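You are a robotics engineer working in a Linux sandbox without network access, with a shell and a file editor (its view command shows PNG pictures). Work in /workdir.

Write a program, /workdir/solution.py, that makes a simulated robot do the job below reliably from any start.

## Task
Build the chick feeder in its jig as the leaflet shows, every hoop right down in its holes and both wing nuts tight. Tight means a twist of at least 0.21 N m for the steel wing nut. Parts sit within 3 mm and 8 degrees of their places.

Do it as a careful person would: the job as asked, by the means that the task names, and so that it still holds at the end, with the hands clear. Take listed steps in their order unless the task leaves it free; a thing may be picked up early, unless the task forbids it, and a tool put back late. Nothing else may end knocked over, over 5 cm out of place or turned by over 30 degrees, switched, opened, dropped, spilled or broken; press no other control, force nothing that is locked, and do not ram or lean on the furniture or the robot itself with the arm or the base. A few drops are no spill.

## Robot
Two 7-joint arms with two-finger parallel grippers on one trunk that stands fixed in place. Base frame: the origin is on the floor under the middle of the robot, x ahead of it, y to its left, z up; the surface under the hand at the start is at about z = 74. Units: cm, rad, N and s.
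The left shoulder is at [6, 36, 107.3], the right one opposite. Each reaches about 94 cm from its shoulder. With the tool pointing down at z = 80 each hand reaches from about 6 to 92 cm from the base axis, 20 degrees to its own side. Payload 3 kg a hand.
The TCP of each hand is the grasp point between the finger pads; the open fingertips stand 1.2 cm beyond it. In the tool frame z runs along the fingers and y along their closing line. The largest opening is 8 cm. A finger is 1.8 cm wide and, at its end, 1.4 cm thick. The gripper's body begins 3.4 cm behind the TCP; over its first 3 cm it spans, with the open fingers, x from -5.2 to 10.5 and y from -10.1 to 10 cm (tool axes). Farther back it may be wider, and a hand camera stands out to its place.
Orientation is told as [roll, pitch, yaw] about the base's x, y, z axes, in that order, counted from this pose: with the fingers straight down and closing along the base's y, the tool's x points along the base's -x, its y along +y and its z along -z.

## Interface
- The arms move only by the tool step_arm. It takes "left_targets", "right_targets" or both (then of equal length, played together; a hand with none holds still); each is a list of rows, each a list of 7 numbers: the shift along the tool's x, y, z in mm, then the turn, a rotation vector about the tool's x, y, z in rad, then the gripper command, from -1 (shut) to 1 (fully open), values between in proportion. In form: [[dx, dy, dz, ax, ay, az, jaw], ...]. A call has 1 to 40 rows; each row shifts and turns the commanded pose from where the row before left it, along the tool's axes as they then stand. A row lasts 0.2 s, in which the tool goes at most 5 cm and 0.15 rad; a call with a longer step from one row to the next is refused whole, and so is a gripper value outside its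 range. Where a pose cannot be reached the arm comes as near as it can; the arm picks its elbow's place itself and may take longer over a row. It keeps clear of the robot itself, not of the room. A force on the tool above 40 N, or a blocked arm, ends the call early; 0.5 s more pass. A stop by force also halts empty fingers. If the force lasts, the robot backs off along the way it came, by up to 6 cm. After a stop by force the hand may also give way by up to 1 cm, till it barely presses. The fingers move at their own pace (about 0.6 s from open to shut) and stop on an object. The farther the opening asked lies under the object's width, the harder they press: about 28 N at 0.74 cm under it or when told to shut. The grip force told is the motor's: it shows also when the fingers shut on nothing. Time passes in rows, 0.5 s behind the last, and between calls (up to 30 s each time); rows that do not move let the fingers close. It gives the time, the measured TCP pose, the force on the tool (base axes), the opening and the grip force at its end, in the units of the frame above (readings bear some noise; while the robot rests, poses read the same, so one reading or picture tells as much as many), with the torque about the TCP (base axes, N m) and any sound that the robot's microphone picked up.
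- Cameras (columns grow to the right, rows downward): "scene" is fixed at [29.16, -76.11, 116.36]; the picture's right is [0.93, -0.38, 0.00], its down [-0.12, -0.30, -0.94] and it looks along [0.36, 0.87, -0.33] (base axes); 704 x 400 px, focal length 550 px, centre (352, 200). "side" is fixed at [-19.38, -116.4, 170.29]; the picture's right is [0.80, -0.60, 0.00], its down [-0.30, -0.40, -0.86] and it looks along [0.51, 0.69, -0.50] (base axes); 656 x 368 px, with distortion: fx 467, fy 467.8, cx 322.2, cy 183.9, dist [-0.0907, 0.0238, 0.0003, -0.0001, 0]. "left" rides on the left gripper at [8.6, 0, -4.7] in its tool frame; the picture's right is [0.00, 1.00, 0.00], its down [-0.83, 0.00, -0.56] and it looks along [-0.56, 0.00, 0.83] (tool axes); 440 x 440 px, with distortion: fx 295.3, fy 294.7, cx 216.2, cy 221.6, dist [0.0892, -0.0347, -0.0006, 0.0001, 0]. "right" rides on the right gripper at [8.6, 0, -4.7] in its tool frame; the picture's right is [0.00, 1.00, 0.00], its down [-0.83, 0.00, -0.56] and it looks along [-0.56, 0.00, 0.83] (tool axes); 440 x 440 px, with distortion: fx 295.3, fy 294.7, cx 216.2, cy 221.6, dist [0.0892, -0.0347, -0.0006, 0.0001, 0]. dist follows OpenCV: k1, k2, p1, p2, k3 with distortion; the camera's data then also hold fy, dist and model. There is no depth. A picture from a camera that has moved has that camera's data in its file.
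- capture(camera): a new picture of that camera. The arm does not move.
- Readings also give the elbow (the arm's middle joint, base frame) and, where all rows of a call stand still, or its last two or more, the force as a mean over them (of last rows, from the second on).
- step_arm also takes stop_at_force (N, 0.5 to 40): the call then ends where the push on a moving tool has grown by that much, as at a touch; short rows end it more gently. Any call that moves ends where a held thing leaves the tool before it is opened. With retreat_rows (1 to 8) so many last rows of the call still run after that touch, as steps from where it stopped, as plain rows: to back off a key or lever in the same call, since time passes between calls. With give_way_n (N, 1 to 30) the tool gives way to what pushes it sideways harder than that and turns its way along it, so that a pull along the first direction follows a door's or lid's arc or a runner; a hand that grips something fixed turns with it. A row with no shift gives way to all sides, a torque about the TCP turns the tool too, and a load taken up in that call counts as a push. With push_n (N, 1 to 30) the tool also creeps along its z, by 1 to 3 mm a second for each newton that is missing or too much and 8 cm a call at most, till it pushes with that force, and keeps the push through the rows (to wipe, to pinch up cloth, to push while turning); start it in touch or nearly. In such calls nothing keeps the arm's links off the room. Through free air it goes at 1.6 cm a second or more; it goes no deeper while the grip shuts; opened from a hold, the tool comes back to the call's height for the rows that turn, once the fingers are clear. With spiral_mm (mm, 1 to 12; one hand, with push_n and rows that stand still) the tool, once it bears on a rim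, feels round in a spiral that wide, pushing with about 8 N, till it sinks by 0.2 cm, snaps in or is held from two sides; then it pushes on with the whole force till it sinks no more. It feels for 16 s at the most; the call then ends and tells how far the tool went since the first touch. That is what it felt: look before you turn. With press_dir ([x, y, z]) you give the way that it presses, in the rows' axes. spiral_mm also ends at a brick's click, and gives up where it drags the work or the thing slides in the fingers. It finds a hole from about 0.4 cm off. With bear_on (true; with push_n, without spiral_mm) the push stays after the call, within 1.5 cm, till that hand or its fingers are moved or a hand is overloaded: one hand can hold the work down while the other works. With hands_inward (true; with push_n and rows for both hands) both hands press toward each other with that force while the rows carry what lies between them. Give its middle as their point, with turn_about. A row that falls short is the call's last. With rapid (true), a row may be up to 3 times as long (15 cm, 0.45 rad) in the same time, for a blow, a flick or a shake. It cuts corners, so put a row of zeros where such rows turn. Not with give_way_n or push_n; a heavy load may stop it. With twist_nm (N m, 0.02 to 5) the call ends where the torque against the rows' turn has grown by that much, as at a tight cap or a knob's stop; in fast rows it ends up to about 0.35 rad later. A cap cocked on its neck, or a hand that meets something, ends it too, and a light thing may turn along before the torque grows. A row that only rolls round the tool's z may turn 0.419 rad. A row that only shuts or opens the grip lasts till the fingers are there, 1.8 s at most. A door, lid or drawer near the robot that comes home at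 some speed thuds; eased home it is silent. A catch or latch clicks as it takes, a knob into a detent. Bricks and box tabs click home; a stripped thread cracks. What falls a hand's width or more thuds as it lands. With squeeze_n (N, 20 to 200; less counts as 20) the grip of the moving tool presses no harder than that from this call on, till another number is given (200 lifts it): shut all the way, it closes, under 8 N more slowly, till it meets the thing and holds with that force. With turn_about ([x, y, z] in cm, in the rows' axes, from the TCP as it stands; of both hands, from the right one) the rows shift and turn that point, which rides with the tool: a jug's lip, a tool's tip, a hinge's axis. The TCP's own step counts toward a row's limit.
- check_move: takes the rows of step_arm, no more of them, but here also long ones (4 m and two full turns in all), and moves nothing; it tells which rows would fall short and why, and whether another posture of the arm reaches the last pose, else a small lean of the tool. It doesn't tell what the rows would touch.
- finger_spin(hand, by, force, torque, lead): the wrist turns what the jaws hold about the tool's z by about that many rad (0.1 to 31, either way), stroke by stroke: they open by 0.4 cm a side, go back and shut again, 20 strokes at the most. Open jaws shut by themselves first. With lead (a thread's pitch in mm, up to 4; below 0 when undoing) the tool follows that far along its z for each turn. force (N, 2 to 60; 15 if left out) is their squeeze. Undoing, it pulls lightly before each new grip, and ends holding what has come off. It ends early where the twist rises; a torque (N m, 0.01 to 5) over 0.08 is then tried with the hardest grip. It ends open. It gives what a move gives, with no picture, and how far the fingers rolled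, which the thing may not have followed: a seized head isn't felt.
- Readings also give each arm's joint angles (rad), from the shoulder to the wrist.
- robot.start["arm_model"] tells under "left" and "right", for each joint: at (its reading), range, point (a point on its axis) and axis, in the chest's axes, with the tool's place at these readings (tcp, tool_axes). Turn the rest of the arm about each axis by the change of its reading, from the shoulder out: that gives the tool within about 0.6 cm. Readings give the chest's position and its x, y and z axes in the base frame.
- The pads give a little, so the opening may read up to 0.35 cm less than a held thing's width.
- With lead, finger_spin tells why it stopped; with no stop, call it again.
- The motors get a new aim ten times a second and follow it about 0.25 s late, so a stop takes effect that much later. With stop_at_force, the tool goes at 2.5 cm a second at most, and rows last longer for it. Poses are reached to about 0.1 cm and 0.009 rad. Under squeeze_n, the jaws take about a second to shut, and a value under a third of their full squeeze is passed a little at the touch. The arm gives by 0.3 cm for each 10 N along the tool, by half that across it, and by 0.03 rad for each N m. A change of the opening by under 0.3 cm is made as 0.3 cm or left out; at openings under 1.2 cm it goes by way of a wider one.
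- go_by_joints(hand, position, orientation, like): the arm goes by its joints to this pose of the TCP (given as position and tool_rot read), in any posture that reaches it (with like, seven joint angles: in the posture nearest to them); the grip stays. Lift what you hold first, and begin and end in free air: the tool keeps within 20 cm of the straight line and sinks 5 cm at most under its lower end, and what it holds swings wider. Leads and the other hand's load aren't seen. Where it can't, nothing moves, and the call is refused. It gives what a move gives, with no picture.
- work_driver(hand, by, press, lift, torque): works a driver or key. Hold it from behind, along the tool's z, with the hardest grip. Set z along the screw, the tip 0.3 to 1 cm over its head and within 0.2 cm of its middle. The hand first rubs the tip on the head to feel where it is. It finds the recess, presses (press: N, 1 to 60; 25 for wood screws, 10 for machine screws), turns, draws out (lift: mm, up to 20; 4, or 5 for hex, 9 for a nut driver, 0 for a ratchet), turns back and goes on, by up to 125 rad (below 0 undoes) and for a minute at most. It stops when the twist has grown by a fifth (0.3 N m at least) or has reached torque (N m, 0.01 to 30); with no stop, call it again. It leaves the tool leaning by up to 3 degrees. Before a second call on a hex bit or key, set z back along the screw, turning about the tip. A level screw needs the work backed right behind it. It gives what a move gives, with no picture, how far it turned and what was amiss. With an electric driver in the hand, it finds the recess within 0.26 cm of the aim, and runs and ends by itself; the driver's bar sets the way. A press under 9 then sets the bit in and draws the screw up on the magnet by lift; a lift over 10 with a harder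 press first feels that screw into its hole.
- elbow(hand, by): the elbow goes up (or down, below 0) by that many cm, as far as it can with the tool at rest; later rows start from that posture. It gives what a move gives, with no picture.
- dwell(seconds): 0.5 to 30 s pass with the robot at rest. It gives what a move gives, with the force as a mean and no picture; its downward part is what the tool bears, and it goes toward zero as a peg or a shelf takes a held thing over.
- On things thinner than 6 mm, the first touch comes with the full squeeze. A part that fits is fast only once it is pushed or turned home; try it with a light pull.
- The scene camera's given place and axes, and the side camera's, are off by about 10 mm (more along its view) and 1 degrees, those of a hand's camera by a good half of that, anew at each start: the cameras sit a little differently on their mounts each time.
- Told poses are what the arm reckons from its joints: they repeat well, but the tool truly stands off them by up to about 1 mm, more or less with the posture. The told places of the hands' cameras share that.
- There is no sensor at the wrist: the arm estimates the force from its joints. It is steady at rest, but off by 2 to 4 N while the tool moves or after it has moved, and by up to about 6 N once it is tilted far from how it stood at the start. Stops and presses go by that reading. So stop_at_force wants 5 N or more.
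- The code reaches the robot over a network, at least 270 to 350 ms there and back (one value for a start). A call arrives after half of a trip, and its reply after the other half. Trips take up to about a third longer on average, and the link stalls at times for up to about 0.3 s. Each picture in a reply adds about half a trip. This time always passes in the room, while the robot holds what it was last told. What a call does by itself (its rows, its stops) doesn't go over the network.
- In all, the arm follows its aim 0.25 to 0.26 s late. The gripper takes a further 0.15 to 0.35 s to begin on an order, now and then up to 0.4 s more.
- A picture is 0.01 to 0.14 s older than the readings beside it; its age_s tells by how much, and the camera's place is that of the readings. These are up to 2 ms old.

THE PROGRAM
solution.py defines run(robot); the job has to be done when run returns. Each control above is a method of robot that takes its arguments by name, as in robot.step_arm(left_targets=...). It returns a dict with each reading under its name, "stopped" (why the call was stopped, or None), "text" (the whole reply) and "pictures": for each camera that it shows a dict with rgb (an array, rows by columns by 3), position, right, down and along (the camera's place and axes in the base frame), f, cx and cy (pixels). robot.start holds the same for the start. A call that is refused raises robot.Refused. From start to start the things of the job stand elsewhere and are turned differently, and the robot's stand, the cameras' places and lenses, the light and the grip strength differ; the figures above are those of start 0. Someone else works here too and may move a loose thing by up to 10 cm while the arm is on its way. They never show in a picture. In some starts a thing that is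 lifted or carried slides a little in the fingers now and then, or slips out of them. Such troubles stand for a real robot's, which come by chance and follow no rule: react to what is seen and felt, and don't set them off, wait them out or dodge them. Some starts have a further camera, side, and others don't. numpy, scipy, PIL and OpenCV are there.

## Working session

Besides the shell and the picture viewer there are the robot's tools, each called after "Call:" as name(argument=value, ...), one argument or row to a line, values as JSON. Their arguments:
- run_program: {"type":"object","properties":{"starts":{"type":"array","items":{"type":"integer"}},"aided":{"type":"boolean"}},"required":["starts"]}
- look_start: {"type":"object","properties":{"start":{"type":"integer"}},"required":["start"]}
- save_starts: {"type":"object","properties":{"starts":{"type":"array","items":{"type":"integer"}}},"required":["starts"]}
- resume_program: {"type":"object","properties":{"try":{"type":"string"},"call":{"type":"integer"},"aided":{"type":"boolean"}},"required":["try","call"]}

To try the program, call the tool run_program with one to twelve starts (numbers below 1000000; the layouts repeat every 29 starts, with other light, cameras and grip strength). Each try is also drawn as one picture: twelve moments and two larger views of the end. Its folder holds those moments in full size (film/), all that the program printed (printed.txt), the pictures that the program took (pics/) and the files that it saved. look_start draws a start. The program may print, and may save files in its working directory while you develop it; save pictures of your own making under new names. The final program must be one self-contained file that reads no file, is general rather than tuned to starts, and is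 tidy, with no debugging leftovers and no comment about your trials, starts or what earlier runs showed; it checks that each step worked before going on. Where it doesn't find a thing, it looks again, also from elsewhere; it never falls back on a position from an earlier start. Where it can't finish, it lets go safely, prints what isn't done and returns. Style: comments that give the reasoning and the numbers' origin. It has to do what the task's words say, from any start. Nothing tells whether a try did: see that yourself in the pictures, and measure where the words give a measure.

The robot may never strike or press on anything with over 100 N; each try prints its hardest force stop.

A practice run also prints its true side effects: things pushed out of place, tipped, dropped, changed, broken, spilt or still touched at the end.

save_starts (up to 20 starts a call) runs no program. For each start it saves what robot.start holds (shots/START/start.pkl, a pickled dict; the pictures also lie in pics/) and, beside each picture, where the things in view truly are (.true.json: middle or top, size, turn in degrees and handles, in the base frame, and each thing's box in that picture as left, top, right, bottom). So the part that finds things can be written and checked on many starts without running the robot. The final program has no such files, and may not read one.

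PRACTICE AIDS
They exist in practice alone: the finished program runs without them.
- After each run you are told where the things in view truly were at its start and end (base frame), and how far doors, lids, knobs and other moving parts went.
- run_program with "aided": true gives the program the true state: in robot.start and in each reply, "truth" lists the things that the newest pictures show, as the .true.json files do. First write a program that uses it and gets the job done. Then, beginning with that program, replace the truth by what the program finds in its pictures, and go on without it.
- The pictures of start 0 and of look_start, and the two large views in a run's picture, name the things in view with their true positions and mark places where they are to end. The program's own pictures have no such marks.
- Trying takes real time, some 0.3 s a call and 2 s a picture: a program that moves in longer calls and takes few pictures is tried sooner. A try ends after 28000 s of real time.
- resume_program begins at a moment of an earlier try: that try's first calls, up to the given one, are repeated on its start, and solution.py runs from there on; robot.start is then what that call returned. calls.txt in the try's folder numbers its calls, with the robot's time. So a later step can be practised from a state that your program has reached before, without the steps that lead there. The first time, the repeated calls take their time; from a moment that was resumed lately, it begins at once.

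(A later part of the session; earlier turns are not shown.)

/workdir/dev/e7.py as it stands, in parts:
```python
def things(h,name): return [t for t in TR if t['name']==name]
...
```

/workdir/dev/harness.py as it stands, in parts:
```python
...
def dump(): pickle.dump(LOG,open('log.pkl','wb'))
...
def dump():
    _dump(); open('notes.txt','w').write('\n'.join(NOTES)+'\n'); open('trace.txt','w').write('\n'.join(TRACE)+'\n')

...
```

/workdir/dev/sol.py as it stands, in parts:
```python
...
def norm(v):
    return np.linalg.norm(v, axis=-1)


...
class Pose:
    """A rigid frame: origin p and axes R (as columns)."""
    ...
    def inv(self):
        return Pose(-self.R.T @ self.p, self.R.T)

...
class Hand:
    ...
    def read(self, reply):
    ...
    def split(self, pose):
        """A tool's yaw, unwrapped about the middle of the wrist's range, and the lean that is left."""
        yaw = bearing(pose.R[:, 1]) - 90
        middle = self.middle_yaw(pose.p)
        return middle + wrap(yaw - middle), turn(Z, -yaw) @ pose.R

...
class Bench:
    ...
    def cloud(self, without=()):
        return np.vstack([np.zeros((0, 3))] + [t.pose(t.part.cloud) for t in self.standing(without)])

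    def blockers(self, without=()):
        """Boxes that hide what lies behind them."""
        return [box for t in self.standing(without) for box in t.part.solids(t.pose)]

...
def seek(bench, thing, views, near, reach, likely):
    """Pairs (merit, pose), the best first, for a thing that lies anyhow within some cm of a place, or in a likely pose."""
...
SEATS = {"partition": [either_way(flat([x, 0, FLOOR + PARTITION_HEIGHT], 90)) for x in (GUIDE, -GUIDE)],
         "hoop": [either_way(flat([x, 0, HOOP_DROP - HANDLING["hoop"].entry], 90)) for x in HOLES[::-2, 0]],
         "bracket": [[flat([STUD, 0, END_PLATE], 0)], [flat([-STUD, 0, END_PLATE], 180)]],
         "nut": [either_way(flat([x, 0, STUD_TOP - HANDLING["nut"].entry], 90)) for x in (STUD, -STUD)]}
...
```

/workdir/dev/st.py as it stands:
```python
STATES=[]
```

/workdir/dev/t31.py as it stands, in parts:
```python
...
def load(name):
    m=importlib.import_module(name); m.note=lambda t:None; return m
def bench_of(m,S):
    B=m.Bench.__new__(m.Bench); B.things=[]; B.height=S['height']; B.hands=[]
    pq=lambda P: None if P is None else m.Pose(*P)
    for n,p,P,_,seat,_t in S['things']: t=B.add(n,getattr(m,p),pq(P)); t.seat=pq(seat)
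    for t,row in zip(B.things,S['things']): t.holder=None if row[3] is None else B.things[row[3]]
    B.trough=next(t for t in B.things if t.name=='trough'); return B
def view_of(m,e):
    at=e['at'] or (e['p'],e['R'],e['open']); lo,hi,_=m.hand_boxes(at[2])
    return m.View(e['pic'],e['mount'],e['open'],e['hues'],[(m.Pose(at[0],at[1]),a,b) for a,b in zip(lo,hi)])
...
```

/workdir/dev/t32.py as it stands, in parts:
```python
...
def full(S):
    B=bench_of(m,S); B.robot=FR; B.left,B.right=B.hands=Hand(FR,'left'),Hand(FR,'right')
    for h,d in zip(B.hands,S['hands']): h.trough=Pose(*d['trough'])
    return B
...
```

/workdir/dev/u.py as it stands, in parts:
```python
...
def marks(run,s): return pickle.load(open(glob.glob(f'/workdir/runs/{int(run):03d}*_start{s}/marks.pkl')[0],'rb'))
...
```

```bash
cd /workdir/dev && cat > t34.py <<'EOF'
# lists, for fallen-bracket searches in logs, the truth and the groups of pictures
import pickle,glob,numpy as np,sys
np.set_printoptions(suppress=True,precision=1,linewidth=200)
for d in sys.argv[1:]:
    L=pickle.load(open(f'../runs/{d}/log.pkl','rb'))
    print(d,len(L))
    for i,e in enumerate(L):
        if i>=len(L)-48:
            tr=[(np.array(t['centre']).round(1).tolist(),t['yaw'],t['tilt']) for t in (e['truth'] or []) if 'bracket' in t['name']]
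            print(i,int(e['t']),e['tag'],e['side'][0],e['p'],tr)
EOF
python3 t34.py 052_start215 | cut -c1-170 | head -34; python3 - <<'EOF'
import pickle
L=pickle.load(open('/workdir/runs/052_start215/log.pkl','rb'))
print([t for t in L[143]['truth'] if 'bracket' in t['name']][:1])
EOF
```

```text
052_start215 190
142 739 take r [ 50.6 -20.1  83.8] [([48.7, -18.2, 80.2], 134.0, 0), ([54.5, -35.4, 80.2], -39.0, 0)]
143 755 overview l [ 59.5  -0.9 101.6] [([42.4, -14.7, 76.0], -23.0, 90), ([54.5, -35.4, 80.2], -39.0, 0)]
144 758 overview l [ 59.4  15.1 101.6] [([42.4, -14.7, 76.0], -23.0, 90), ([54.5, -35.4, 80.2], -39.0, 0)]
145 760 overview l [52.1 15.1 99.8] [([42.4, -14.7, 76.0], -23.0, 90), ([54.5, -35.4, 80.2], -39.0, 0)]
146 763 overview l [52.1 -0.8 99.8] [([42.4, -14.7, 76.0], -23.0, 90), ([54.5, -35.4, 80.2], -39.0, 0)]
147 774 close_looks l [51.6 -0.5 95.2] [([42.4, -14.7, 76.0], -23.0, 90), ([54.5, -35.4, 80.2], -39.0, 0)]
148 779 close_looks l [55.2  3.1 95.1] [([42.4, -14.7, 76.0], -23.0, 90), ([54.5, -35.4, 80.2], -39.0, 0)]
149 784 close_looks l [51.6 -6.9 93.7] [([42.4, -14.7, 76.0], -23.0, 90), ([54.5, -35.4, 80.2], -39.0, 0)]
150 798 close_looks l [58.1 -0.5 92.6] [([42.4, -14.7, 76.0], -23.0, 90), ([54.5, -35.4, 80.2], -39.0, 0)]
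151 802 close_looks l [61.8  3.2 92.6] [([42.4, -14.7, 76.0], -23.0, 90), ([54.5, -35.4, 80.2], -39.0, 0)]
152 813 close_looks l [65.3 -2.  92.1] [([42.4, -14.7, 76.0], -23.0, 90), ([54.5, -35.4, 80.2], -39.0, 0)]
153 817 close_looks l [69.   1.6 92.1] [([42.4, -14.7, 76.0], -23.0, 90), ([54.5, -35.4, 80.2], -39.0, 0)]
154 823 close_looks l [65.3 -8.4 90.6] [([42.4, -14.7, 76.0], -23.0, 90), ([54.5, -35.4, 80.2], -39.0, 0)]
155 837 close_looks l [51.7 23.7 92.2] [([42.4, -14.7, 76.0], -23.0, 90), ([54.5, -35.4, 80.2], -39.0, 0)]
156 840 close_looks l [55.4 27.2 92.2] [([42.4, -14.7, 76.0], -23.0, 90), ([54.5, -35.4, 80.2], -39.0, 0)]
157 846 close_looks l [51.6 17.2 90.7] [([42.4, -14.7, 76.0], -23.0, 90), ([54.5, -35.4, 80.2], -39.0, 0)]
158 859 overview l [ 66.7   6.8 101.6] [([42.4, -14.7, 76.0], -23.0, 90), ([54.5, -35.4, 80.2], -39.0, 0)]
159 861 overview l [ 70.3  16.2 101.7] [([42.4, -14.7, 76.0], -23.0, 90), ([54.5, -35.4, 80.2], -39.0, 0)]
160 863 overview l [69.1 15.1 99.9] [([42.4, -14.7, 76.0], -23.0, 90), ([54.5, -35.4, 80.2], -39.0, 0)]
161 866 overview l [69.1 -0.8 99.7] [([42.4, -14.7, 76.0], -23.0, 90), ([54.5, -35.4, 80.2], -39.0, 0)]
162 879 close_looks l [79.9 17.  90. ] [([42.4, -14.7, 76.0], -23.0, 90), ([54.5, -35.4, 80.2], -39.0, 0)]
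163 882 close_looks l [83.5 23.6 90. ] [([42.4, -14.7, 76.0], -23.0, 90), ([54.5, -35.4, 80.2], -39.0, 0)]
164 890 overview l [ 40.5  -0.9 101.7] [([42.4, -14.7, 76.0], -23.0, 90), ([54.5, -35.4, 80.2], -39.0, 0)]
165 893 overview l [ 40.4  15.1 101.7] [([42.4, -14.7, 76.0], -23.0, 90), ([54.5, -35.4, 80.2], -39.0, 0)]
166 895 overview l [33.  15.1 99.9] [([42.4, -14.7, 76.0], -23.0, 90), ([54.5, -35.4, 80.2], -39.0, 0)]
167 898 overview l [33.1 -0.8 99.9] [([42.4, -14.7, 76.0], -23.0, 90), ([54.5, -35.4, 80.2], -39.0, 0)]
168 918 close_looks l [ 24.    5.2 108.2] [([42.4, -14.7, 76.0], -23.0, 90), ([54.5, -35.4, 80.2], -39.0, 0)]
169 922 close_looks l [ 27.7   8.8 108.2] [([42.4, -14.7, 76.0], -23.0, 90), ([54.5, -35.4, 80.2], -39.0, 0)]
170 927 close_looks l [ 29.4   2.1 108.2] [([42.4, -14.7, 76.0], -23.0, 90), ([54.5, -35.4, 80.2], -39.0, 0)]
171 941 close_looks l [ 24.3  10.7 104.8] [([42.4, -14.7, 76.0], -23.0, 90), ([54.5, -35.4, 80.2], -39.0, 0)]
172 945 close_looks l [ 27.9  14.2 104.8] [([42.4, -14.7, 76.0], -23.0, 90), ([54.5, -35.4, 80.2], -39.0, 0)]
173 950 close_looks l [ 29.7   7.4 104.8] [([42.4, -14.7, 76.0], -23.0, 90), ([54.5, -35.4, 80.2], -39.0, 0)]
174 965 overview l [ 59.4  21.2 101.7] [([42.4, -14.7, 76.0], -23.0, 90), ([54.5, -35.4, 80.2], -39.0, 0)]
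[{'name': 'fork bracket', 'centre': [42.4, -14.7, 76.0], 'size': [6.1, 4.0, 12.4], 'yaw': -23.0, 'tilt': 90, 'foot_top_z': [74.0, 78.0]}]
```

```bash
cd /workdir/dev && cat build.sh && cat > t35.py <<'EOF'
# data set of searches for fallen things: (run, bench state, thing index, pictures, truth)
import pickle,glob,re,numpy as np,sys,os
out=[]
for d in sorted(glob.glob('../runs/0[345]*_start*')):
    if not all(os.path.exists(f'{d}/{f}') for f in('marks.pkl','log.pkl','notes.txt')): continue
    N=open(d+'/notes.txt').read().splitlines()
    if not any(' seek ' in l for l in N): continue
    M=pickle.load(open(d+'/marks.pkl','rb')); L=pickle.load(open(d+'/log.pkl','rb'))
    for j,l in enumerate(N):
        m=re.match(r' *(\d+) #(\d+) seek',l)
        if not m: continue
        t,i=int(m[1]),int(m[2])
        name=next((x.split()[3] for x in N[j:] if ' fallen ' in x and x.split()[2]=='fallen'),None)
        S=[S for S in M if S['t']<=t]
        if not S or not S[-1]['label'].startswith('mishap:') or name is None or i>=len(L) or not L[i]['truth']: continue
        S=S[-1]; k=int(S['label'].split(':')[1])
        if k<0 or S['things'][k][0]!=name: continue
        prev=max([int(re.match(r' *\d+ #(-?\d+)',x)[1]) for x in N[:j] if re.match(r' *\d+ #',x) and int(re.match(r' *\d+ #(-?\d+)',x)[1])<i] or [-1])
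        idx=[q for q in range(max(prev+1,i-3),i+1) if L[q]['tag']==L[i]['tag']]
        if any(key not in L[i] for key in('at','hues')): continue
        out.append(dict(run=d[8:],S=S,k=k,name=name,idx=idx,es=[L[q] for q in idx],tag=L[i]['tag'],note=l))
pickle.dump(out,open('/tmp/seeks.pkl','wb'))
import collections; print(collections.Counter((o['name'],o['tag']) for o in out)); print(collections.Counter(o['run'][:3] for o in out))
EOF
python3 t35.py; ls -la /tmp/seeks.pkl; grep -n "def viewpoint" -A10 ../src/*.py
```

```text
#!/bin/bash
cd /workdir
if [ -n "$1" ]; then cat src/*.py dev/harness.py dev/st.py dev/$1.py > solution.py
else cat src/*.py | grep -v '^ *\(note\|mark\)(' | python3 -c "
import re,sys
sys.stdout.write(re.sub(r'\n+(# -----)',r'\n\n\n\1',sys.stdin.read()))" > solution.py; fi
cat src/*.py > dev/sol.py; python3 -m py_compile solution.py
Counter({('bracket', 'close_looks'): 393, ('bracket', 'overview'): 389, ('hoop', 'close_looks'): 49, ('partition', 'overview'): 21, ('partition', 'close_looks'): 16, ('hoop', 'overview'): 14, ('bar', 'overview'): 12, ('bar', 'close_looks'): 7})
Counter({'050': 630, '052': 145, '040': 108, '041': 13, '042': 4, '044': 1})
-rw-r--r-- 1 agent agent 1828537115 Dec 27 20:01 /tmp/seeks.pkl
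../src/30_hand.py:175:def viewpoint(target, distance, yaw=0.0, pitch=0.0):
../src/30_hand.py-176-    """The tool pose from which the hand camera looks at a target."""
../src/30_hand.py-177-    R = down(yaw, pitch)
../src/30_hand.py-178-    return Pose(target - R @ (CAMERA_ALONG * distance + CAMERA_AT), R)
../src/30_hand.py-179-
../src/30_hand.py-180-
```

```bash
cd /workdir/dev && cat > t36.py <<'EOF'
import pickle,numpy as np,collections
D=pickle.load(open('/tmp/seeks.pkl','rb')); keep=[]; seen=[]
for o in D:
    if o['name']!='bracket': 
        continue
    S=o['S']; known=[np.array(t[2][0]) for i,t in enumerate(S['things']) if t[0]=='bracket' and i!=o['k'] and t[2]]
    tr=[t for t in o['es'][-1]['truth'] if 'bracket' in t['name'] and not any(np.linalg.norm((np.array(t['centre'])-k)[:2])<2.5 and t['tilt']<5 for k in known)]
    if len(tr)!=1: o['truth']=None
    else: o['truth']=tr[0]
    c=None if not o['truth'] else np.array(o['truth']['centre'])
    eye=o['es'][0]['p']
    key=(o['run'],o['tag'],None if c is None else tuple(np.round(c/3)),tuple(np.round(eye/4)))
    if key in seen: continue
    seen.append(key)
    for e in o['es']: e['truth']=None
    keep.append(o)
print(collections.Counter((o['run'][:3],o['tag'],o['truth'] is not None) for o in keep))
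pickle.dump(keep,open('/tmp/bseeks.pkl','wb'))
EOF
python3 t36.py; ls -la /tmp/bseeks.pkl; rm /tmp/seeks.pkl
```

```text
Counter({('050', 'close_looks', True): 62, ('050', 'overview', True): 59, ('052', 'close_looks', True): 57, ('052', 'overview', True): 54, ('050', 'close_looks', False): 25, ('050', 'overview', False): 22, ('040', 'overview', True): 16, ('040', 'close_looks', True): 14, ('052', 'close_looks', False): 14, ('052', 'overview', False): 11, ('041', 'overview', True): 2, ('041', 'close_looks', True): 2})
-rw-r--r-- 1 agent agent 679686438 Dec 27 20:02 /tmp/bseeks.pkl
```

```bash
cd /workdir && dev/build.sh e26 && cd dev && cat > t37.py <<'EOF'
import pickle,numpy as np,sys,time
from t31 import load,bench_of,view_of
m=load(sys.argv[1]); part=int(sys.argv[2]); tags=sys.argv[3].split(',')
D=pickle.load(open('/tmp/bseeks.pkl','rb')); out=[]
for n,o in enumerate(D):
    if n%2!=part or o['tag'] not in tags or not o['truth']: continue
    B=bench_of(m,o['S']); t=B.things[o['k']]; last=t.pose; t.pose=None
    V=[view_of(m,e) for e in o['es']]
    if o['tag']=='overview':
        near=np.mean([v.cam.p+v.cam.R[:,2]*(B.height-v.cam.p[2])/v.cam.R[2,2] for v in V],0); reach=28
    else:
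        if len(V)<2: continue
        A=[np.eye(3)-np.outer(v.cam.R[:,2],v.cam.R[:,2]) for v in V]; near=np.linalg.solve(sum(A),sum(a@v.cam.p for a,v in zip(A,V))); reach=8
    t0=time.time()
    fits=m.seek(B,t,V,near,reach,[B.trough.pose@s[0] for s in m.SEATS['bracket']])
    out.append(dict(n=n,run=o['run'],tag=o['tag'],near=near,truth=o['truth'],S=o['S'],k=o['k'],dt=time.time()-t0,fits=[(f[0],f[1].p,f[1].R) for f in fits]))
pickle.dump(out,open(f'/tmp/fits_{sys.argv[1]}_{part}.pkl','wb'))
EOF
cp sol.py sol_a.py; export OMP_NUM_THREADS=1 OPENBLAS_NUM_THREADS=1; (python3 t37.py sol_a 0 overview,close_looks & python3 t37.py sol_a 1 overview,close_looks; wait); ls -la /tmp/fits*
```

```text
Still running in the background as job /tmp/bash_jobs.1000/e17e3b5d4385 (pid 18033).
```

```bash
cd /workdir/dev && cat > t38.py <<'EOF'
import pickle,numpy as np,sys
from t31 import load,bench_of
m=load('sol'); from sol import *
name=sys.argv[1]
F=sorted(sum((pickle.load(open(f'/tmp/fits_{name}_{p}.pkl','rb')) for p in (0,1)),[]),key=lambda o:o['n'])
def measures(B,t,pose):
    pts=pose(t.part.cloud); depth=np.full(len(pts),np.inf)
    for P,lo,hi in B.blockers([t]):
        q=P.inv()(pts); out=np.maximum(lo-q,q-hi); depth=np.minimum(depth,norm(np.maximum(out,0))+np.minimum(out.max(1),0))
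    gap=min(cKDTree(B.cloud([t])).query(pts)[0].min(),pts[:,2].min()-B.height)
    depth=np.minimum(depth,pts[:,2]-B.height)
    return (depth<-0.15).mean(),(depth<-0.3).mean(),depth.min(),gap
rows=[]
for o in F:
    B=bench_of(m,o['S']); t=B.things[o['k']]; t.pose=None; c=np.array(o['truth']['centre'])
    o['m']=[]
    for merit,p,R in o['fits']:
        pose=Pose(p,R); err=norm(pose([-1.22,0,6.2])-c)
        o['m'].append((merit,err,*measures(B,t,pose),*pose(t.part.centre)))
    o['m']=np.array(o['m']).reshape(-1,9); o['d']=norm((c-o['near'])[:2]); del o['S']
pickle.dump(F,open(f'/tmp/meas_{name}.pkl','wb'))
EOF
python3 t38.py sol_a; cat > t39.py <<'EOF'
import pickle,numpy as np,sys
np.set_printoptions(suppress=True,precision=2,linewidth=200)
F=pickle.load(open(f'/tmp/meas_{sys.argv[1]}.pkl','rb'))
print('dt',np.mean([o['dt'] for o in F]))
for tag in('close_looks','overview'):
    G=[o for o in F if o['tag']==tag and len(o['m'])]
    good=np.array([o['m'][o['m'][:,1]<1.0][0] for o in G if (o['m'][:,1]<1.0).any()])
    bad=np.array([o['m'][o['m'][:,1]>3][0] for o in G if (o['m'][:,1]>3).any()])
    for n,A in(('good',good),('bad',bad)):
        print(tag,n,len(A))
        for k,l in((0,'merit'),(2,'in.15'),(3,'in.3'),(4,'deep'),(5,'gap')): print('   ',l,np.percentile(A[:,k],[0,5,25,50,75,95,100]))
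    print(bad[np.argsort(-bad[:,0])][:14])
EOF
python3 t39.py sol_a
```

```text
dt 7.746824850226348
close_looks good 102
    merit [0.62 0.68 0.81 0.87 0.9  0.95 0.97]
    in.15 [0.   0.   0.   0.   0.   0.03 0.13]
    in.3 [0.   0.   0.   0.   0.   0.01 0.05]
    deep [-0.44 -0.34 -0.15 -0.08 -0.02  0.12  3.34]
    gap [-0.44 -0.17 -0.12 -0.06  0.    0.12  0.19]
close_looks bad 134
    merit [0.19 0.39 0.53 0.59 0.64 0.69 0.75]
    in.15 [0.   0.   0.   0.   0.06 0.38 0.62]
    in.3 [0.   0.   0.   0.   0.02 0.26 0.58]
    deep [-4.13 -1.39 -0.51 -0.12 -0.02  2.74 11.53]
    gap [-4.13 -1.39 -0.15 -0.06  0.07  1.62 11.53]
[[  0.75   6.02   0.1    0.06  -0.41  -0.41  40.07  40.06  75.74]
 [  0.72  12.24   0.15   0.    -0.21  -0.13  51.45   5.46  74.98]
 [  0.71  38.53   0.29   0.15  -0.67   0.07  55.94  -6.71  76.68]
 [  0.71   3.64   0.     0.     0.03   0.03  39.6  -40.16  76.61]
 [  0.7    5.09   0.02   0.02  -0.81  -0.81  53.99 -45.29  76.09]
 [  0.7   17.48   0.28   0.19  -0.66   0.03  56.17   4.36  77.51]
 [  0.69   5.79   0.     0.     0.16   0.16  39.98 -40.18  78.45]
 [  0.69   5.9    0.     0.    -0.08  -0.08  44.77  25.97  78.33]
 [  0.68   5.88   0.     0.    -0.02  -0.02  57.89  33.09  78.34]
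 [  0.68   5.9    0.     0.    -0.02  -0.02  58.   -44.04  78.44]
 [  0.67   5.91   0.     0.    -0.02  -0.02  40.17 -44.01  76.01]
 [  0.67   4.74   0.02   0.01  -0.55  -0.55  36.31  17.64  76.17]
 [  0.66   5.33   0.05   0.04  -1.25  -1.25  42.6   -1.65  76.03]
 [  0.66   5.97   0.     0.     0.     0.    40.02  40.12  76.02]]
overview good 120
    merit [0.66 0.7  0.82 0.85 0.89 0.93 0.95]
    in.15 [0.   0.   0.   0.   0.02 0.12 0.31]
    in.3 [0.   0.   0.   0.   0.   0.1  0.13]
    deep [-1.33 -0.7  -0.23 -0.09 -0.03  0.06  3.2 ]
    gap [-1.33 -0.7  -0.15 -0.06  0.    0.11  0.25]
overview bad 131
    merit [0.15 0.35 0.55 0.6  0.65 0.72 0.76]
    in.15 [0.   0.   0.   0.01 0.1  0.3  0.6 ]
    in.3 [0.   0.   0.   0.   0.03 0.19 0.54]
    deep [-3.8  -1.51 -0.62 -0.16 -0.04  0.43  3.66]
    gap [-3.8  -1.51 -0.42 -0.09  0.08  0.43  3.66]
[[ 0.76  5.84  0.    0.   -0.14  0.16 75.99 12.   80.3 ]
 [ 0.75  4.19  0.1   0.   -0.3  -0.3  40.73 -1.42 75.86]
 [ 0.75  5.42  0.02  0.01 -0.64 -0.64 39.31 22.35 76.26]
 [ 0.74  5.76  0.11  0.06 -0.75  0.08 49.31 -0.32 76.34]
 [ 0.74  5.53  0.02  0.02 -0.77 -0.77 39.63 40.54 76.22]
 [ 0.73 17.84  0.44  0.42 -2.18 -2.18 76.15 -0.07 74.17]
 [ 0.72 12.04  0.12  0.09 -1.08 -1.08 36.08 -5.46 75.6 ]
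 [ 0.72  5.53  0.03  0.02 -0.82 -0.82 39.7  40.56 76.17]
 [ 0.71 12.02  0.11  0.09 -1.02 -1.02 36.1  -5.69 75.63]
 [ 0.71  5.52  0.02  0.02 -0.7  -0.7  39.61  1.49 76.23]
 [ 0.71  4.58  0.13  0.07 -0.35 -0.35 49.48 -1.63 78.1 ]
 [ 0.7   5.83  0.    0.   -0.11 -0.11 41.96 41.92 78.3 ]
 [ 0.7   5.92  0.    0.   -0.11 -0.11 41.27 12.49 78.34]
 [ 0.68  6.03  0.05  0.   -0.16 -0.16 41.48 12.53 78.23]]
```

```bash
cd /workdir/dev && cat > t40.py <<'EOF'
import pickle,numpy as np,sys
np.set_printoptions(suppress=True,precision=2,linewidth=200)
F=pickle.load(open(f'/tmp/meas_{sys.argv[1]}.pkl','rb'))
for w in (0,1.5):
  print('w',w)
  rows=[]
  for o in F:
    if o['tag']!='overview' or not len(o['m']): continue
    M=o['m']; merit=M[:,0]-w*M[:,3]-w/1.5*0.2*np.clip(M[:,5]-1,0,2); order=np.argsort(-merit); places=[]; rank=None
    for i in order:
        if all(np.linalg.norm(M[i,6:]-p)>4 for p in places):
            places.append(M[i,6:])
            if M[i,1]<6.5 and rank is None: rank=len(places); got=merit[i]
    rows.append((o['d'],rank or 9,got if rank else 0,merit.max()))
  rows=np.array(rows)
  for a,b in((0,8),(8,14),(14,18),(18,22),(22,28),(28,99)):
    R=rows[(rows[:,0]>=a)&(rows[:,0]<b)]; print(a,b,len(R),'ranks',np.bincount(R[:,1].astype(int),minlength=10)[[1,2,3,4,9]],'lowest true merits',np.sort(R[R[:,1]<9,2])[:5],'highest false',np.sort(R[R[:,1]>1,3])[-5:])
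  G=[o for o in F if o['tag']=='close_looks' and len(o['m'])]
  top=np.array([np.r_[(o['m'][:,0]-w*o['m'][:,3]).max(),o['m'][(o['m'][:,0]-w*o['m'][:,3]).argmax()][1],o['d']] for o in G])
  print('close: true',np.sort(top[top[:,1]<1,0])[:12]); print(' wrong pose near',top[(top[:,1]>=1)&(top[:,2]<8)].tolist().__repr__()[:0],top[(top[:,1]>=1)&(top[:,2]<8)].T); print(' elsewhere',np.sort(top[(top[:,1]>=1)&(top[:,2]>=8),0])[-12:])
EOF
python3 t40.py sol_a
```

```text
w 0
0 8 89 ranks [88  0  0  0  1] lowest true merits [0.66 0.67 0.68 0.69 0.7 ] highest false [0.52]
8 14 14 ranks [14  0  0  0  0] lowest true merits [0.69 0.69 0.72 0.72 0.79] highest false []
14 18 11 ranks [8 0 0 0 3] lowest true merits [0.77 0.84 0.85 0.89 0.9 ] highest false [0.43 0.64 0.65]
18 22 7 ranks [5 0 0 0 2] lowest true merits [0.81 0.82 0.91 0.94 0.95] highest false [0.25 0.61]
22 28 6 ranks [5 0 0 0 1] lowest true merits [0.74 0.87 0.87 0.92 0.93] highest false [0.48]
28 99 4 ranks [0 0 0 0 4] lowest true merits [] highest false [0.3  0.57 0.58 0.6 ]
close: true [0.62 0.66 0.68 0.68 0.68 0.68 0.7  0.71 0.71 0.72 0.74 0.74]
 wrong pose near  [[ 0.65]
 [11.2 ]
 [ 3.79]]
 elsewhere [0.53 0.54 0.58 0.58 0.59 0.59 0.61 0.63 0.65 0.66 0.7  0.71]
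w 1.5
0 8 89 ranks [88  0  0  0  1] lowest true merits [0.66 0.67 0.68 0.69 0.7 ] highest false [0.5]
8 14 14 ranks [14  0  0  0  0] lowest true merits [0.69 0.69 0.69 0.71 0.79] highest false []
14 18 11 ranks [8 0 0 0 3] lowest true merits [0.77 0.84 0.85 0.89 0.9 ] highest false [0.43 0.48 0.57]
18 22 7 ranks [5 0 0 0 2] lowest true merits [0.81 0.82 0.91 0.94 0.95] highest false [0.23 0.46]
22 28 6 ranks [5 0 0 0 1] lowest true merits [0.74 0.87 0.87 0.92 0.93] highest false [0.48]
28 99 4 ranks [0 0 0 0 4] lowest true merits [] highest false [0.3  0.49 0.55 0.55]
close: true [0.62 0.66 0.68 0.68 0.68 0.68 0.7  0.71 0.71 0.72 0.74 0.74]
 wrong pose near  [[ 0.45]
 [11.1 ]
 [ 3.79]]
 elsewhere [0.46 0.46 0.47 0.47 0.48 0.48 0.49 0.51 0.51 0.53 0.59 0.6 ]
```

```bash
cd /workdir && grep -n "set down\|regrip\|fallen\|DROP\|FAILED" runs/052_start216/notes.txt | cut -c1-190 | head -24; sed -n 330,400p src/60_handle.py; sed -n 1,172p src/30_hand.py
```

```text
8: 133 #29 set down 0 of 40
17: 180 #34 set down 0 of 40
28: 237 #41 set down 0 of 34
201: 746 #138 DROP bracket [10.6  1.4 12.8]
206: 782 #145 fallen bracket 0.86 (array([44.1, -4.4, 76.1]), array([ 0.01, -1.  , -0.01])) [([42.3, -6.3, 76.0], -175.0, 90)]
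207: 782 #145 regrip right 13.6 rank 1 open 2.6 at [ 0.9 -1.2  0.1] z [ 0.16  0.02 -0.99] -> [ 0.17 -0.   -0.98] [ 37. -10.  76.] [ 0. -1.  0.]
211: 838 #148 set down 0 of 16
214: 880 #155 fallen bracket 0.88 (array([ 40. , -13.8,  76. ]), array([-0.01, -1.  , -0.01])) [([38.1, -15.7, 76.0], -179.0, 90)]
215: 880 #155 regrip right 2.2 rank 1 open 2.6 at [-4.2 -1.3  9.8] z [-0.    0.51 -0.86] -> [-0.87  0.   -0.5 ] [ 40. -11.  74.] [0. 0. 1.]
219: 927 #158 set down 24 of 38
226: 996 #165 fallen bracket 0.89 (array([ 39.8, -21. ,  76. ]), array([-0.01, -1.  , -0.01])) [([37.9, -23.0, 76.0], -178.0, 90)]
227: 996 #165 regrip right 2.0 rank 1 open 2.6 at [-4.2 -1.3  9.8] z [-0.02  0.51 -0.86] -> [-0.87  0.   -0.5 ] [ 40. -18.  74.] [0. 0. 1.]
231:1042 #168 set down 25 of 40
238:1112 #175 fallen bracket 0.88 (array([ 40. , -14.1,  76. ]), array([-0.01, -1.  , -0.02])) [([38.1, -15.9, 76.0], -179.0, 90)]
239:1112 #175 regrip right 2.1 rank 1 open 2.6 at [-4.2 -1.3  9.8] z [-0.    0.51 -0.86] -> [-0.87  0.   -0.5 ] [ 40. -11.  74.] [0. 0. 1.]
243:1158 #178 set down 24 of 38
250:1226 #185 fallen bracket 0.89 (array([ 40.1, -21. ,  76. ]), array([-0.02, -1.  , -0.01])) [([38.1, -22.9, 76.0], -179.0, 90)]
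251:1226 #185 regrip right 2.0 rank 1 open 2.6 at [-4.2 -1.3  9.8] z [ 0.    0.51 -0.86] -> [-0.87  0.   -0.5 ] [ 40. -18.  74.] [0. 0. 1.]
255:1270 #188 set down 25 of 40
263:1340 #195 fallen bracket 0.88 (array([ 40. , -14.2,  76. ]), array([-0.01, -1.  , -0.  ])) [([38.0, -16.0, 76.0], 180.0, 90)]
264:1340 #195 regrip right 2.2 rank 1 open 2.6 at [-4.2 -1.3  9.8] z [ 0.01  0.5  -0.86] -> [-0.87  0.   -0.5 ] [ 40. -11.  74.] [0. 0. 1.]
268:1383 #198 set down 24 of 38
277:1442 #201 DROP bracket [ 6.6 -1.8 12.8]
296:1774 #254 fallen bracket 0.80 (array([ 77.9, -14.5,  76.9]), array([-0.43,  0.87, -0.24])) [([78.2, -12.2, 75.6], 131.0, 104)]
            cost = min(ease(bench, spot @ rest, handling, hands, cloud), otherwise)
            spots.append((cost + want(space, 11.3, 0.03) + norm(spot.p - thing.pose.p) / 15, spot))
    return sorted((spot for spot in spots if spot[0] < np.inf), key=lambda spot: spot[0])


def move_bracket(bench, bracket, hands, suits):
    """Stands a bracket at some pose that suits, where one of some hands can take it again.  False if it cannot."""
    handling, rest = HANDLING["bracket"], Pose(1.22 * X)
    targets = [(cost, spot @ rest) for cost, spot in free_spots(bench, bracket, rest, handling, hands) if suits(spot @ rest)]
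    choice = plan(bench, [bracket], handling, targets)
    if choice:
        note(f"move bracket {bracket.pose.p} -> {choice[4].p}")
        relocate(bench, choice, handling, targets)
    return bool(choice)


def make_room(bench, thing):
    """Moves the nearest loose bracket away from a thing: so tall, it bars the hand's wide body.  False if there is none."""
    gap = lambda pose: norm((pose(UPRIGHT * X) - thing.middle)[:2])
    brackets = [t for t in bench.things if t.name == "bracket" and t.seat is None and t is not thing and gap(t.pose) < 17]
    return any(move_bracket(bench, bracket, bench.hands, lambda pose: gap(pose) > 20)
               for bracket in sorted(brackets, key=lambda t: gap(t.pose)))


def hand_over(bench, bracket, seat):
    """Brings a bracket to the hand on its seat's side, as the other one does not reach that far across."""
    hand = bench.left if seat.p[0] > 0 else bench.right
    return move_bracket(bench, bracket, [hand], lambda pose: norm(pose.p - bracket.pose.p) > 4)


def put_aside(bench, hand):
    """Lays the held thing on a free spot of the bench, as it hangs in the jaws."""
    now, opening, others = hand.pose @ hand.hold, hand.opening + 2, cKDTree(bench.cloud())
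    points = now(hand.held.part.cloud) - now.p
    rest = raised(Pose(-at_height(points.mean(0), points[:, 2].min()), now.R), hand.hold, opening)
    spots = [flat([x, y, bench.height], yaw) @ rest for x in (40, 46, 52) for y in range(-42, 43, 7) for yaw in range(0, 360, 45)]
    targets = [(want(others.query(spot(hand.held.part.cloud))[0].min(), 8) + norm(spot.p - now.p) / 15, spot) for spot in spots]
    set_down(bench, hand, hand.hold, targets, opening)


def watch_from(bench, hand, thing, seat):
    """Brings the other hand to where it sees a thing in its seat from the side; of a long thing, the near end."""
    other = bench.other(hand)
    target = hand.trough(seat.p - [9 * hand.sign * (thing.name == "bar"), 0, 1.5])
    cloud = np.vstack([bench.cloud(), hand.pose(HAND_CLOUD), hand.pose(HAND_CLOUD) - 4 * Z])
    poses = [viewpoint(target, distance, -other.sign * yaw, pitch) for distance in (28, 30, 33)
             for yaw, pitch in ((52, -26), (40, -24), (62, -20))]
    blockers = bench.blockers([bench.trough, thing])
    usable = [pose for pose in poses if other.slack(pose) > 2 and bench.room(other, [pose], 8, cloud) > 0.2]
    if not usable:
        return None
    pose = min(usable, key=lambda pose: hidden(target + sheet(3, 2, 3), pose(CAMERA_AT), blockers).mean().round(1))
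    if norm(pose.p - other.aim.p) > 4 or bench.room(other, [other.aim], 8, cloud) < -0.5:
        other.jaw = 8.0
        bench.travel(other, pose, polite=False, within=8)   # the robot may keep it farther from the working arm
    return other


def follow_trough(bench, hand, view, blockers):
    """Corrects this arm's idea of the trough, and of all that is built into it."""
    trough = locate_trough(view, hand.trough, blockers)
    if trough is not None:
        note(f"trough {hand.side} {np.round(trough.p - hand.trough.p, 2)} {trough.yaw - hand.trough.yaw:.2f}")
        hand.trough = trough
    for thing in bench.things:
        if thing.seat is not None:
            thing.pose = hand.trough @ thing.seat


def look_at_work(bench, hand, watcher):
    """Pictures from a hand over the trough and from the one that watches it, if any, in the first one's reckoning."""
# ------------------------------------------------------------------ the arms

class Hand:
    """One arm.  Rows continue from the commanded pose, so that is tracked as `aim`."""

    def __init__(self, robot, side):
        self.robot, self.side = robot, side
        self.sign = 1 if side == "left" else -1
        self.mount = np.zeros(6)         # the camera's true place in its told frame
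        self.trough = None               # as this arm reckons; the arms differ by up to 1 mm
        self.hues = None                 # of steel and of the bench, in this camera's colour cast
        self.read(robot.start)
        self.aim, self.jaw = self.pose, 8.0
        self.held, self.hold = None, None   # a thing, and its pose in the tool frame

    def read(self, reply):
        self.reply = reply
        rotation = Rotation.from_euler("xyz", reply[self.side + "_tool_rot"]).as_matrix()
        self.pose = Pose(reply[self.side + "_position"], rotation @ TOOL_DOWN)
        self.joints = np.array(reply[self.side + "_joint angles"])
        self.force = np.array(reply[self.side + "_ft_force"])
        self.moment = np.array(reply[self.side + "_moment"])
        self.opening = reply[self.side + "_opening"]

    def rows(self, path, start):
        rows = []
        for pose in path:
            step = start.inv() @ pose
            rows.append([*map(float, step.p * 10), *map(float, Rotation.from_matrix(step.R).as_rotvec()),
                         float(np.clip(self.jaw / 4 - 1, -1, 1))])
            start = pose
        return rows

    def follow(self, path, **options):
        """Plays a list of poses, one a row.  Returns why it was stopped, or None."""
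        for first in range(0, len(path), 40):
            part, start = path[first:first + 40], self.aim
            self.read(self.robot.step_arm(**{self.side + "_targets": self.rows(part, start)}, **options))
            self.aim = part[-1]
            if self.held and self.jaw == 0 and (self.opening < 0.04 or "left the tool" in (self.reply["stopped"] or "")):
                thing, self.held, self.aim = self.held, None, self.pose
                thing.pose = self.pose @ self.hold
                raise Mishap(thing, "slipped out of the jaws")
            if self.reply["stopped"]:
                self.aim = self.pose
                return self.reply["stopped"]
            if norm(self.pose.p - self.aim.p) > 1.0:
                self.aim = self.pose
                return "out of reach"
            if not options and norm(start.p - self.aim.p) > 0.15:
                # The commanded pose creeps, and each move scatters by 0.3 mm: so trust each reading in part.
                off = self.aim.inv() @ self.pose
                self.aim = self.aim.nudged(0.4 * np.r_[off.p, Rotation.from_matrix(off.R).as_rotvec()])
        return None

    def can_follow(self, path):
        """Whether the arm would keep to a path.  With the tool leaning far, that depends on the way it takes."""
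        stride = len(path) // 40 + 1
        rows = self.rows(path[(len(path) - 1) % stride::stride], self.aim)
        return "fall short" not in self.robot.check_move(**{self.side + "_targets": rows})["text"]

    def retrace(self, path):
        """Back along a path that has run the wrist into its stops (2.86 and -0.58 rad): that may be the only way left."""
        reached = np.argmin([norm(pose.p - self.pose.p) + angle_between(pose.R, self.pose.R) / 5 for pose in path])
        back = path[:reached][::-1]
        if back and (abs(self.joints[4]) > 2.7 or self.joints[5] < -0.5):
            self.follow(self.line(back[0]) + back[1:])

    def line(self, goal, step=4.0, start=None, twist=8.0):
        """Poses along the straight way to a goal; a row may go 5 cm and 8.6 degrees."""
        start = start or self.aim
        spin = Rotation.from_matrix(start.R.T @ goal.R).as_rotvec()
        n = max(1, int(np.ceil(max(norm(goal.p - start.p) / step, np.degrees(norm(spin)) / twist) - 1e-6)))
        return [Pose(start.p + (goal.p - start.p) * i / n, start.R @ Rotation.from_rotvec(spin * i / n).as_matrix())
                for i in range(1, n + 1)]

    def move(self, goal, step=4.0, **options):
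        return self.follow(self.line(goal, step), **options)

    def swing(self, goal, start=None):
        """Like line(), but turning about the vertical the way that the wrist's range allows."""
        start = start or self.aim
        (yaw0, lean0), (yaw1, lean1) = self.split(start), self.split(goal)
        tilt = Rotation.from_matrix(lean0.T @ lean1).as_rotvec()
        n = max(1, int(np.ceil(max(norm(goal.p - start.p) / 4, (abs(yaw1 - yaw0) + np.degrees(norm(tilt))) / 8))))
        return [Pose(start.p + (goal.p - start.p) * t,
                     turn(Z, yaw0 + (yaw1 - yaw0) * t) @ lean0 @ Rotation.from_rotvec(tilt * t).as_matrix())
                for t in np.arange(1, n + 1) / n]

    def split(self, pose):
        """A tool's yaw, unwrapped about the middle of the wrist's range, and the lean that is left."""
        yaw = bearing(pose.R[:, 1]) - 90
        middle = self.middle_yaw(pose.p)
        return middle + wrap(yaw - middle), turn(Z, -yaw) @ pose.R

    def middle_yaw(self, p):
        # The last joint's range is centred 45 degrees off the arm's own bearing.
        return bearing(p - SHOULDER[self.side]) - 45 * self.sign

    def wrist(self, pose):
        """From the arm's model: it lies 21 cm behind the TCP and 8.8 cm off the tool's axis, toward the shoulder."""
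        return pose(8.8 * unit(pose.inv()(SHOULDER[self.side]) * [1, 1, 0]) - 21 * Z)

    def forearm_room(self, pose, cloud):
        """The room around the forearm's end, which bulges out by 12.5 cm to the left of the wrist and may dip by 20 degrees."""
        wrist, left = self.wrist(pose), heading(bearing(pose.p - SHOULDER[self.side]) + 90)
        return min(norm(cloud - wrist).min(initial=99) - 6, norm(cloud - wrist - 8 * left).min(initial=99) - 7)

    def slack(self, pose):
        """How far the arm stays short of its full stretch or fold, and the wrist of its stops (a cm for 5 degrees)."""
        # From the arm's model: the wrist keeps 21.3 to 71.9 cm from the shoulder; the upper arm spans 32.7 cm,
        # the forearm 39.3 cm with its axis 12 degrees lower; and the hand can point 33 degrees above that axis.
        shoulder = SHOULDER[self.side]
        wrist = self.wrist(pose) - shoulder
        span, out = norm(wrist), heading(bearing(pose.p - shoulder))
        bend = np.arccos(np.clip((span ** 2 + 39.3 ** 2 - 32.7 ** 2) / (2 * 39.3 * span), -1, 1))
        raised = np.degrees(np.arctan2(pose.R[:, 2] @ out, -pose.R[2, 2]) - np.arctan2(wrist @ out, -wrist[2]) + bend) + 12
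        beside = norm(pose(-14 * Z)[:2] - PARKING * [1, -self.sign]) - 29   # the other hand, when that is parked
        rolled = abs(self.split(pose)[0] - self.middle_yaw(pose.p))
        return min(71.9 - span, span - 21.3, (33 - raised) / 5, (160 - rolled) / 5, beside)

    def within_reach(self, pose):
        """A pose for looking, drawn toward the middle of the arm's range if need be: at full stretch the elbow may lock."""
        way = at_height([50, 20 * self.sign], pose.p[2]) - pose.p
        drawn = (pose.shifted(share * way) for share in np.linspace(0, 1, 31))
        return next((near for near in drawn if self.slack(near) > 1.3), pose)

    @property
    def twisted(self):
        """With the wrist near the shoulder's axis, the first and third joints wind up against each other."""
        return abs(self.joints[2]) > 1.0

    @property
    def wound_up(self):
        """So near those joints' stops, at 2.86 rad, that the arm no longer follows its rows."""
        return np.abs(self.joints[[0, 2]]).max() > 2.7

    def untwist(self):
        """Back to the posture with the elbow straight up, if it is not near that; for free air only."""
        if abs(self.joints[2]) < 0.4:
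            return
        like = [float(np.radians(bearing(self.pose.p - SHOULDER[self.side]))), -0.3, 0.0, 2.5, 0.0, 1.0, 0.0]
        try:
            self.read(self.robot.go_by_joints(hand=self.side, position=self.reply[self.side + "_position"],
                                              orientation=self.reply[self.side + "_tool_rot"], like=like))
        except self.robot.Refused as refusal:
            print(f"the {self.side} arm keeps its posture: {refusal}")
        self.aim = self.pose

    def press(self, goal, force, step=0.1):
        """Goes slowly to a goal and stops at a touch.  At 0.5 cm/s the arm's lag adds some 6 N."""
        return self.follow(self.line(goal, step), stop_at_force=force)

    def grip(self, opening):
        self.jaw = opening
        return self.follow([self.aim])

    def settle(self, goal, back=Z):
        """Arrives within about 0.5 mm.  The arm ignores steps under 1 mm, so it comes in by 2.5 mm steps."""
        for _ in range(3):
            stopped = self.follow(self.line(goal.shifted(0.5 * back), 1.0) + [goal.shifted(0.25 * back), goal])
            if stopped or (norm(self.pose.p - goal.p) < 0.08 and angle_between(self.pose.R, goal.R) < 0.4):
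                break
        return stopped

    def solids(self):
        return [(self.pose, low, high) for low, high, _ in zip(*hand_boxes(self.opening))]

    def look(self, at=None):
        """A picture from this hand's camera.  at: the other hand, if that is in it."""
        picture = self.robot.capture(camera=self.side)["pictures"][self.side]
        return View(picture, self.mount, self.opening, self.hues, (at or self).solids())
```

```bash
cd /workdir && python3 dev/state.py 052 216 | tr '\n' ' ' | cut -c1-1500; echo; cat dev/e27.py; cat dev/state.py; grep -n "^ *8[89][0-9]\.\|^ *9[0-4][0-9]\." runs/052_start216/trace.txt | cut -c1-150 | tail -22
```

```text
0:step@None | 1:step@54 | 2:step@54 | 3:step@105 | 4:step@132 | 5:step@156 | 6:step@183 | 7:step@211 | 8:step@240 | 9:step@274 | 10:step@304 | 11:step@332 | 12:step@362 | 13:step@391 | 14:step@421 | 15:mishap:15@436 | 16:step@759 | 17:mishap:16@776 | 18:step@947 | 19:mishap:16@960 | 20:step@1070 | 21:step@1092 | 22:mishap:15@1092 | 23:step@1138 | 24:step@1160 

def main(robot):
    B=restore(robot,STATES[0]); global refit
    r=refit; t=loose(B,'hoop')[0]
    refit=lambda b,thing,v: thing.pose
    try: build_in(B,'hoop',SEATS['hoop'][-1])
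    except (Trouble,Mishap) as e: print(e)
    print('\n'.join(n[:150] for n in NOTES if 'trough' not in n))
"""state.py run start: lists marks.  state.py run:start:mark[:nsteps] ...: writes dev/st.py"""
import sys,pickle,glob,re
def get(run,s):
    d=glob.glob(f'/workdir/runs/{int(run):03d}*_start{s}')[0]
    M=pickle.load(open(d+'/marks.pkl','rb')); calls=[]
    for l in open(d+'/calls.txt'):
        m=re.match(r'\s*(\d+)\D+?([\d.]+)',l)
        if m: calls.append((int(m[1]),float(m[2])))
    return d,M,lambda t:max([n for n,u in calls if u<=t+0.051],default=None)
if ':' not in sys.argv[1]:
    d,M,callno=get(*sys.argv[1:3]); print(' | '.join(f"{i}:{m['label']}@{callno(m['t'])}" for i,m in enumerate(M)))
else:
    out=[]
    for a in sys.argv[1:]:
        a=a.split(':'); d,M,callno=get(*a[:2]); m=M[int(a[2])]; m['n']=int(a[3]) if len(a)>3 else 99; out.append(m); print(d.split('/')[-1],m['label'],'call',callno(m['t']),m['t'])
    open('/workdir/dev/st.py','w').write('STATES='+repr(out).replace('np.float64','float')+'\n')
327: 913.5 r [ 47.   -19.21  84.61] [ -0.5 -30.6  91.1] o2.55 F[ 0.8 -0.1 -1.2] M[0.12 0.03 0.1 ] travel<dev_travel<take<pick
328: 915.2 r [ 41.07 -19.4   81.55] [ -0.6 -30.3  90.9] o2.55 F[ 0.4 -0.4 -2.2] M[ 0.2  -0.03  0.16] travel<dev_travel<take<pick
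329: 916.8 r [ 41.05 -19.5   81.54] [ -0.5 -30.4  90.9] o2.55 F[-0.1  0.4 -1.8] M[ 0.1  -0.05  0.12] move<take<pick<relocate
330: 919.0 r [ 41.07 -19.53  78.26] [ -0.5 -30.3  90.9] o2.55 F[-0.1 -0.2 -1.4] M[ 0.17 -0.14  0.21] move<take<pick<relocate
331: 920.5 r [ 41.13 -19.54  77.52] [ -0.4 -30.4  90.9] o2.55 F[ 0.1 -2.7  1.6] M[ 0.19 -0.08  0.2 ] settle<take<pick<relocate
332: 921.9 r [ 41.1  -19.54  77.55] [ -0.4 -30.4  90.9] o2.55 F[ 0.8  0.7 -0.6] M[ 0.15 -0.08  0.09] settle<take<pick<relocate
333: 923.2 r [ 41.08 -19.54  77.52] [ -0.4 -30.4  90.9] o2.55 F[ 0.  -0.9  1.6] M[ 0.12 -0.22  0.02] settle<take<pick<relocate
334: 925.3 r [ 41.08 -19.55  77.52] [ -0.4 -30.4  90.8] o0.17 F[ 0.2 -1.2  1.6] M[ 0.15 -0.13  0.06] grip<take<pick<relocate
335: 927.1 r [ 41.09 -19.56  79.52] [ -0.5 -30.3  90.9] o0.17 F[-1.1  0.5  0.2] M[-0.02 -0.14 -0.05] move<pick<relocate<regrip
336: 942.5 r [ 40.89 -26.67  80.37] [ -0.1 -29.9  90.2] o0.17 F[-1.3  2.7 -2. ] M[-0.04 -0.11 -0.07] travel<dev_travel<set_down<relocate
337: 943.5 r [ 40.94 -26.68  78.9 ] [ -0.1 -29.8  89.9] o0.17 F[0.6 0.1 0. ] M[ 0.03 -0.07  0.14] move<set_down<relocate<regrip
338: 946.6 r [ 40.98 -26.63  77.94] [  0.  -29.8  89.8] o0.17 F[-0.5 -1.7 -0.4] M[ 0.31 -0.11  0.14] press<set_down<relocate<regrip
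339: 948.0 r [ 40.99 -26.64  77.92] [  0.4 -30.1  89.6] o0.73 F[-0.5 -2.2  0.1] M[ 0.31 -0.1   0.16] grip<let_go<set_down<relocate
340: 949.4 r [ 40.99 -26.64  77.92] [  0.4 -30.1  89.6] o2.63 F[-0.5 -2.   0.2] M[ 0.31 -0.12  0.14] grip<let_go<set_down<relocate
```

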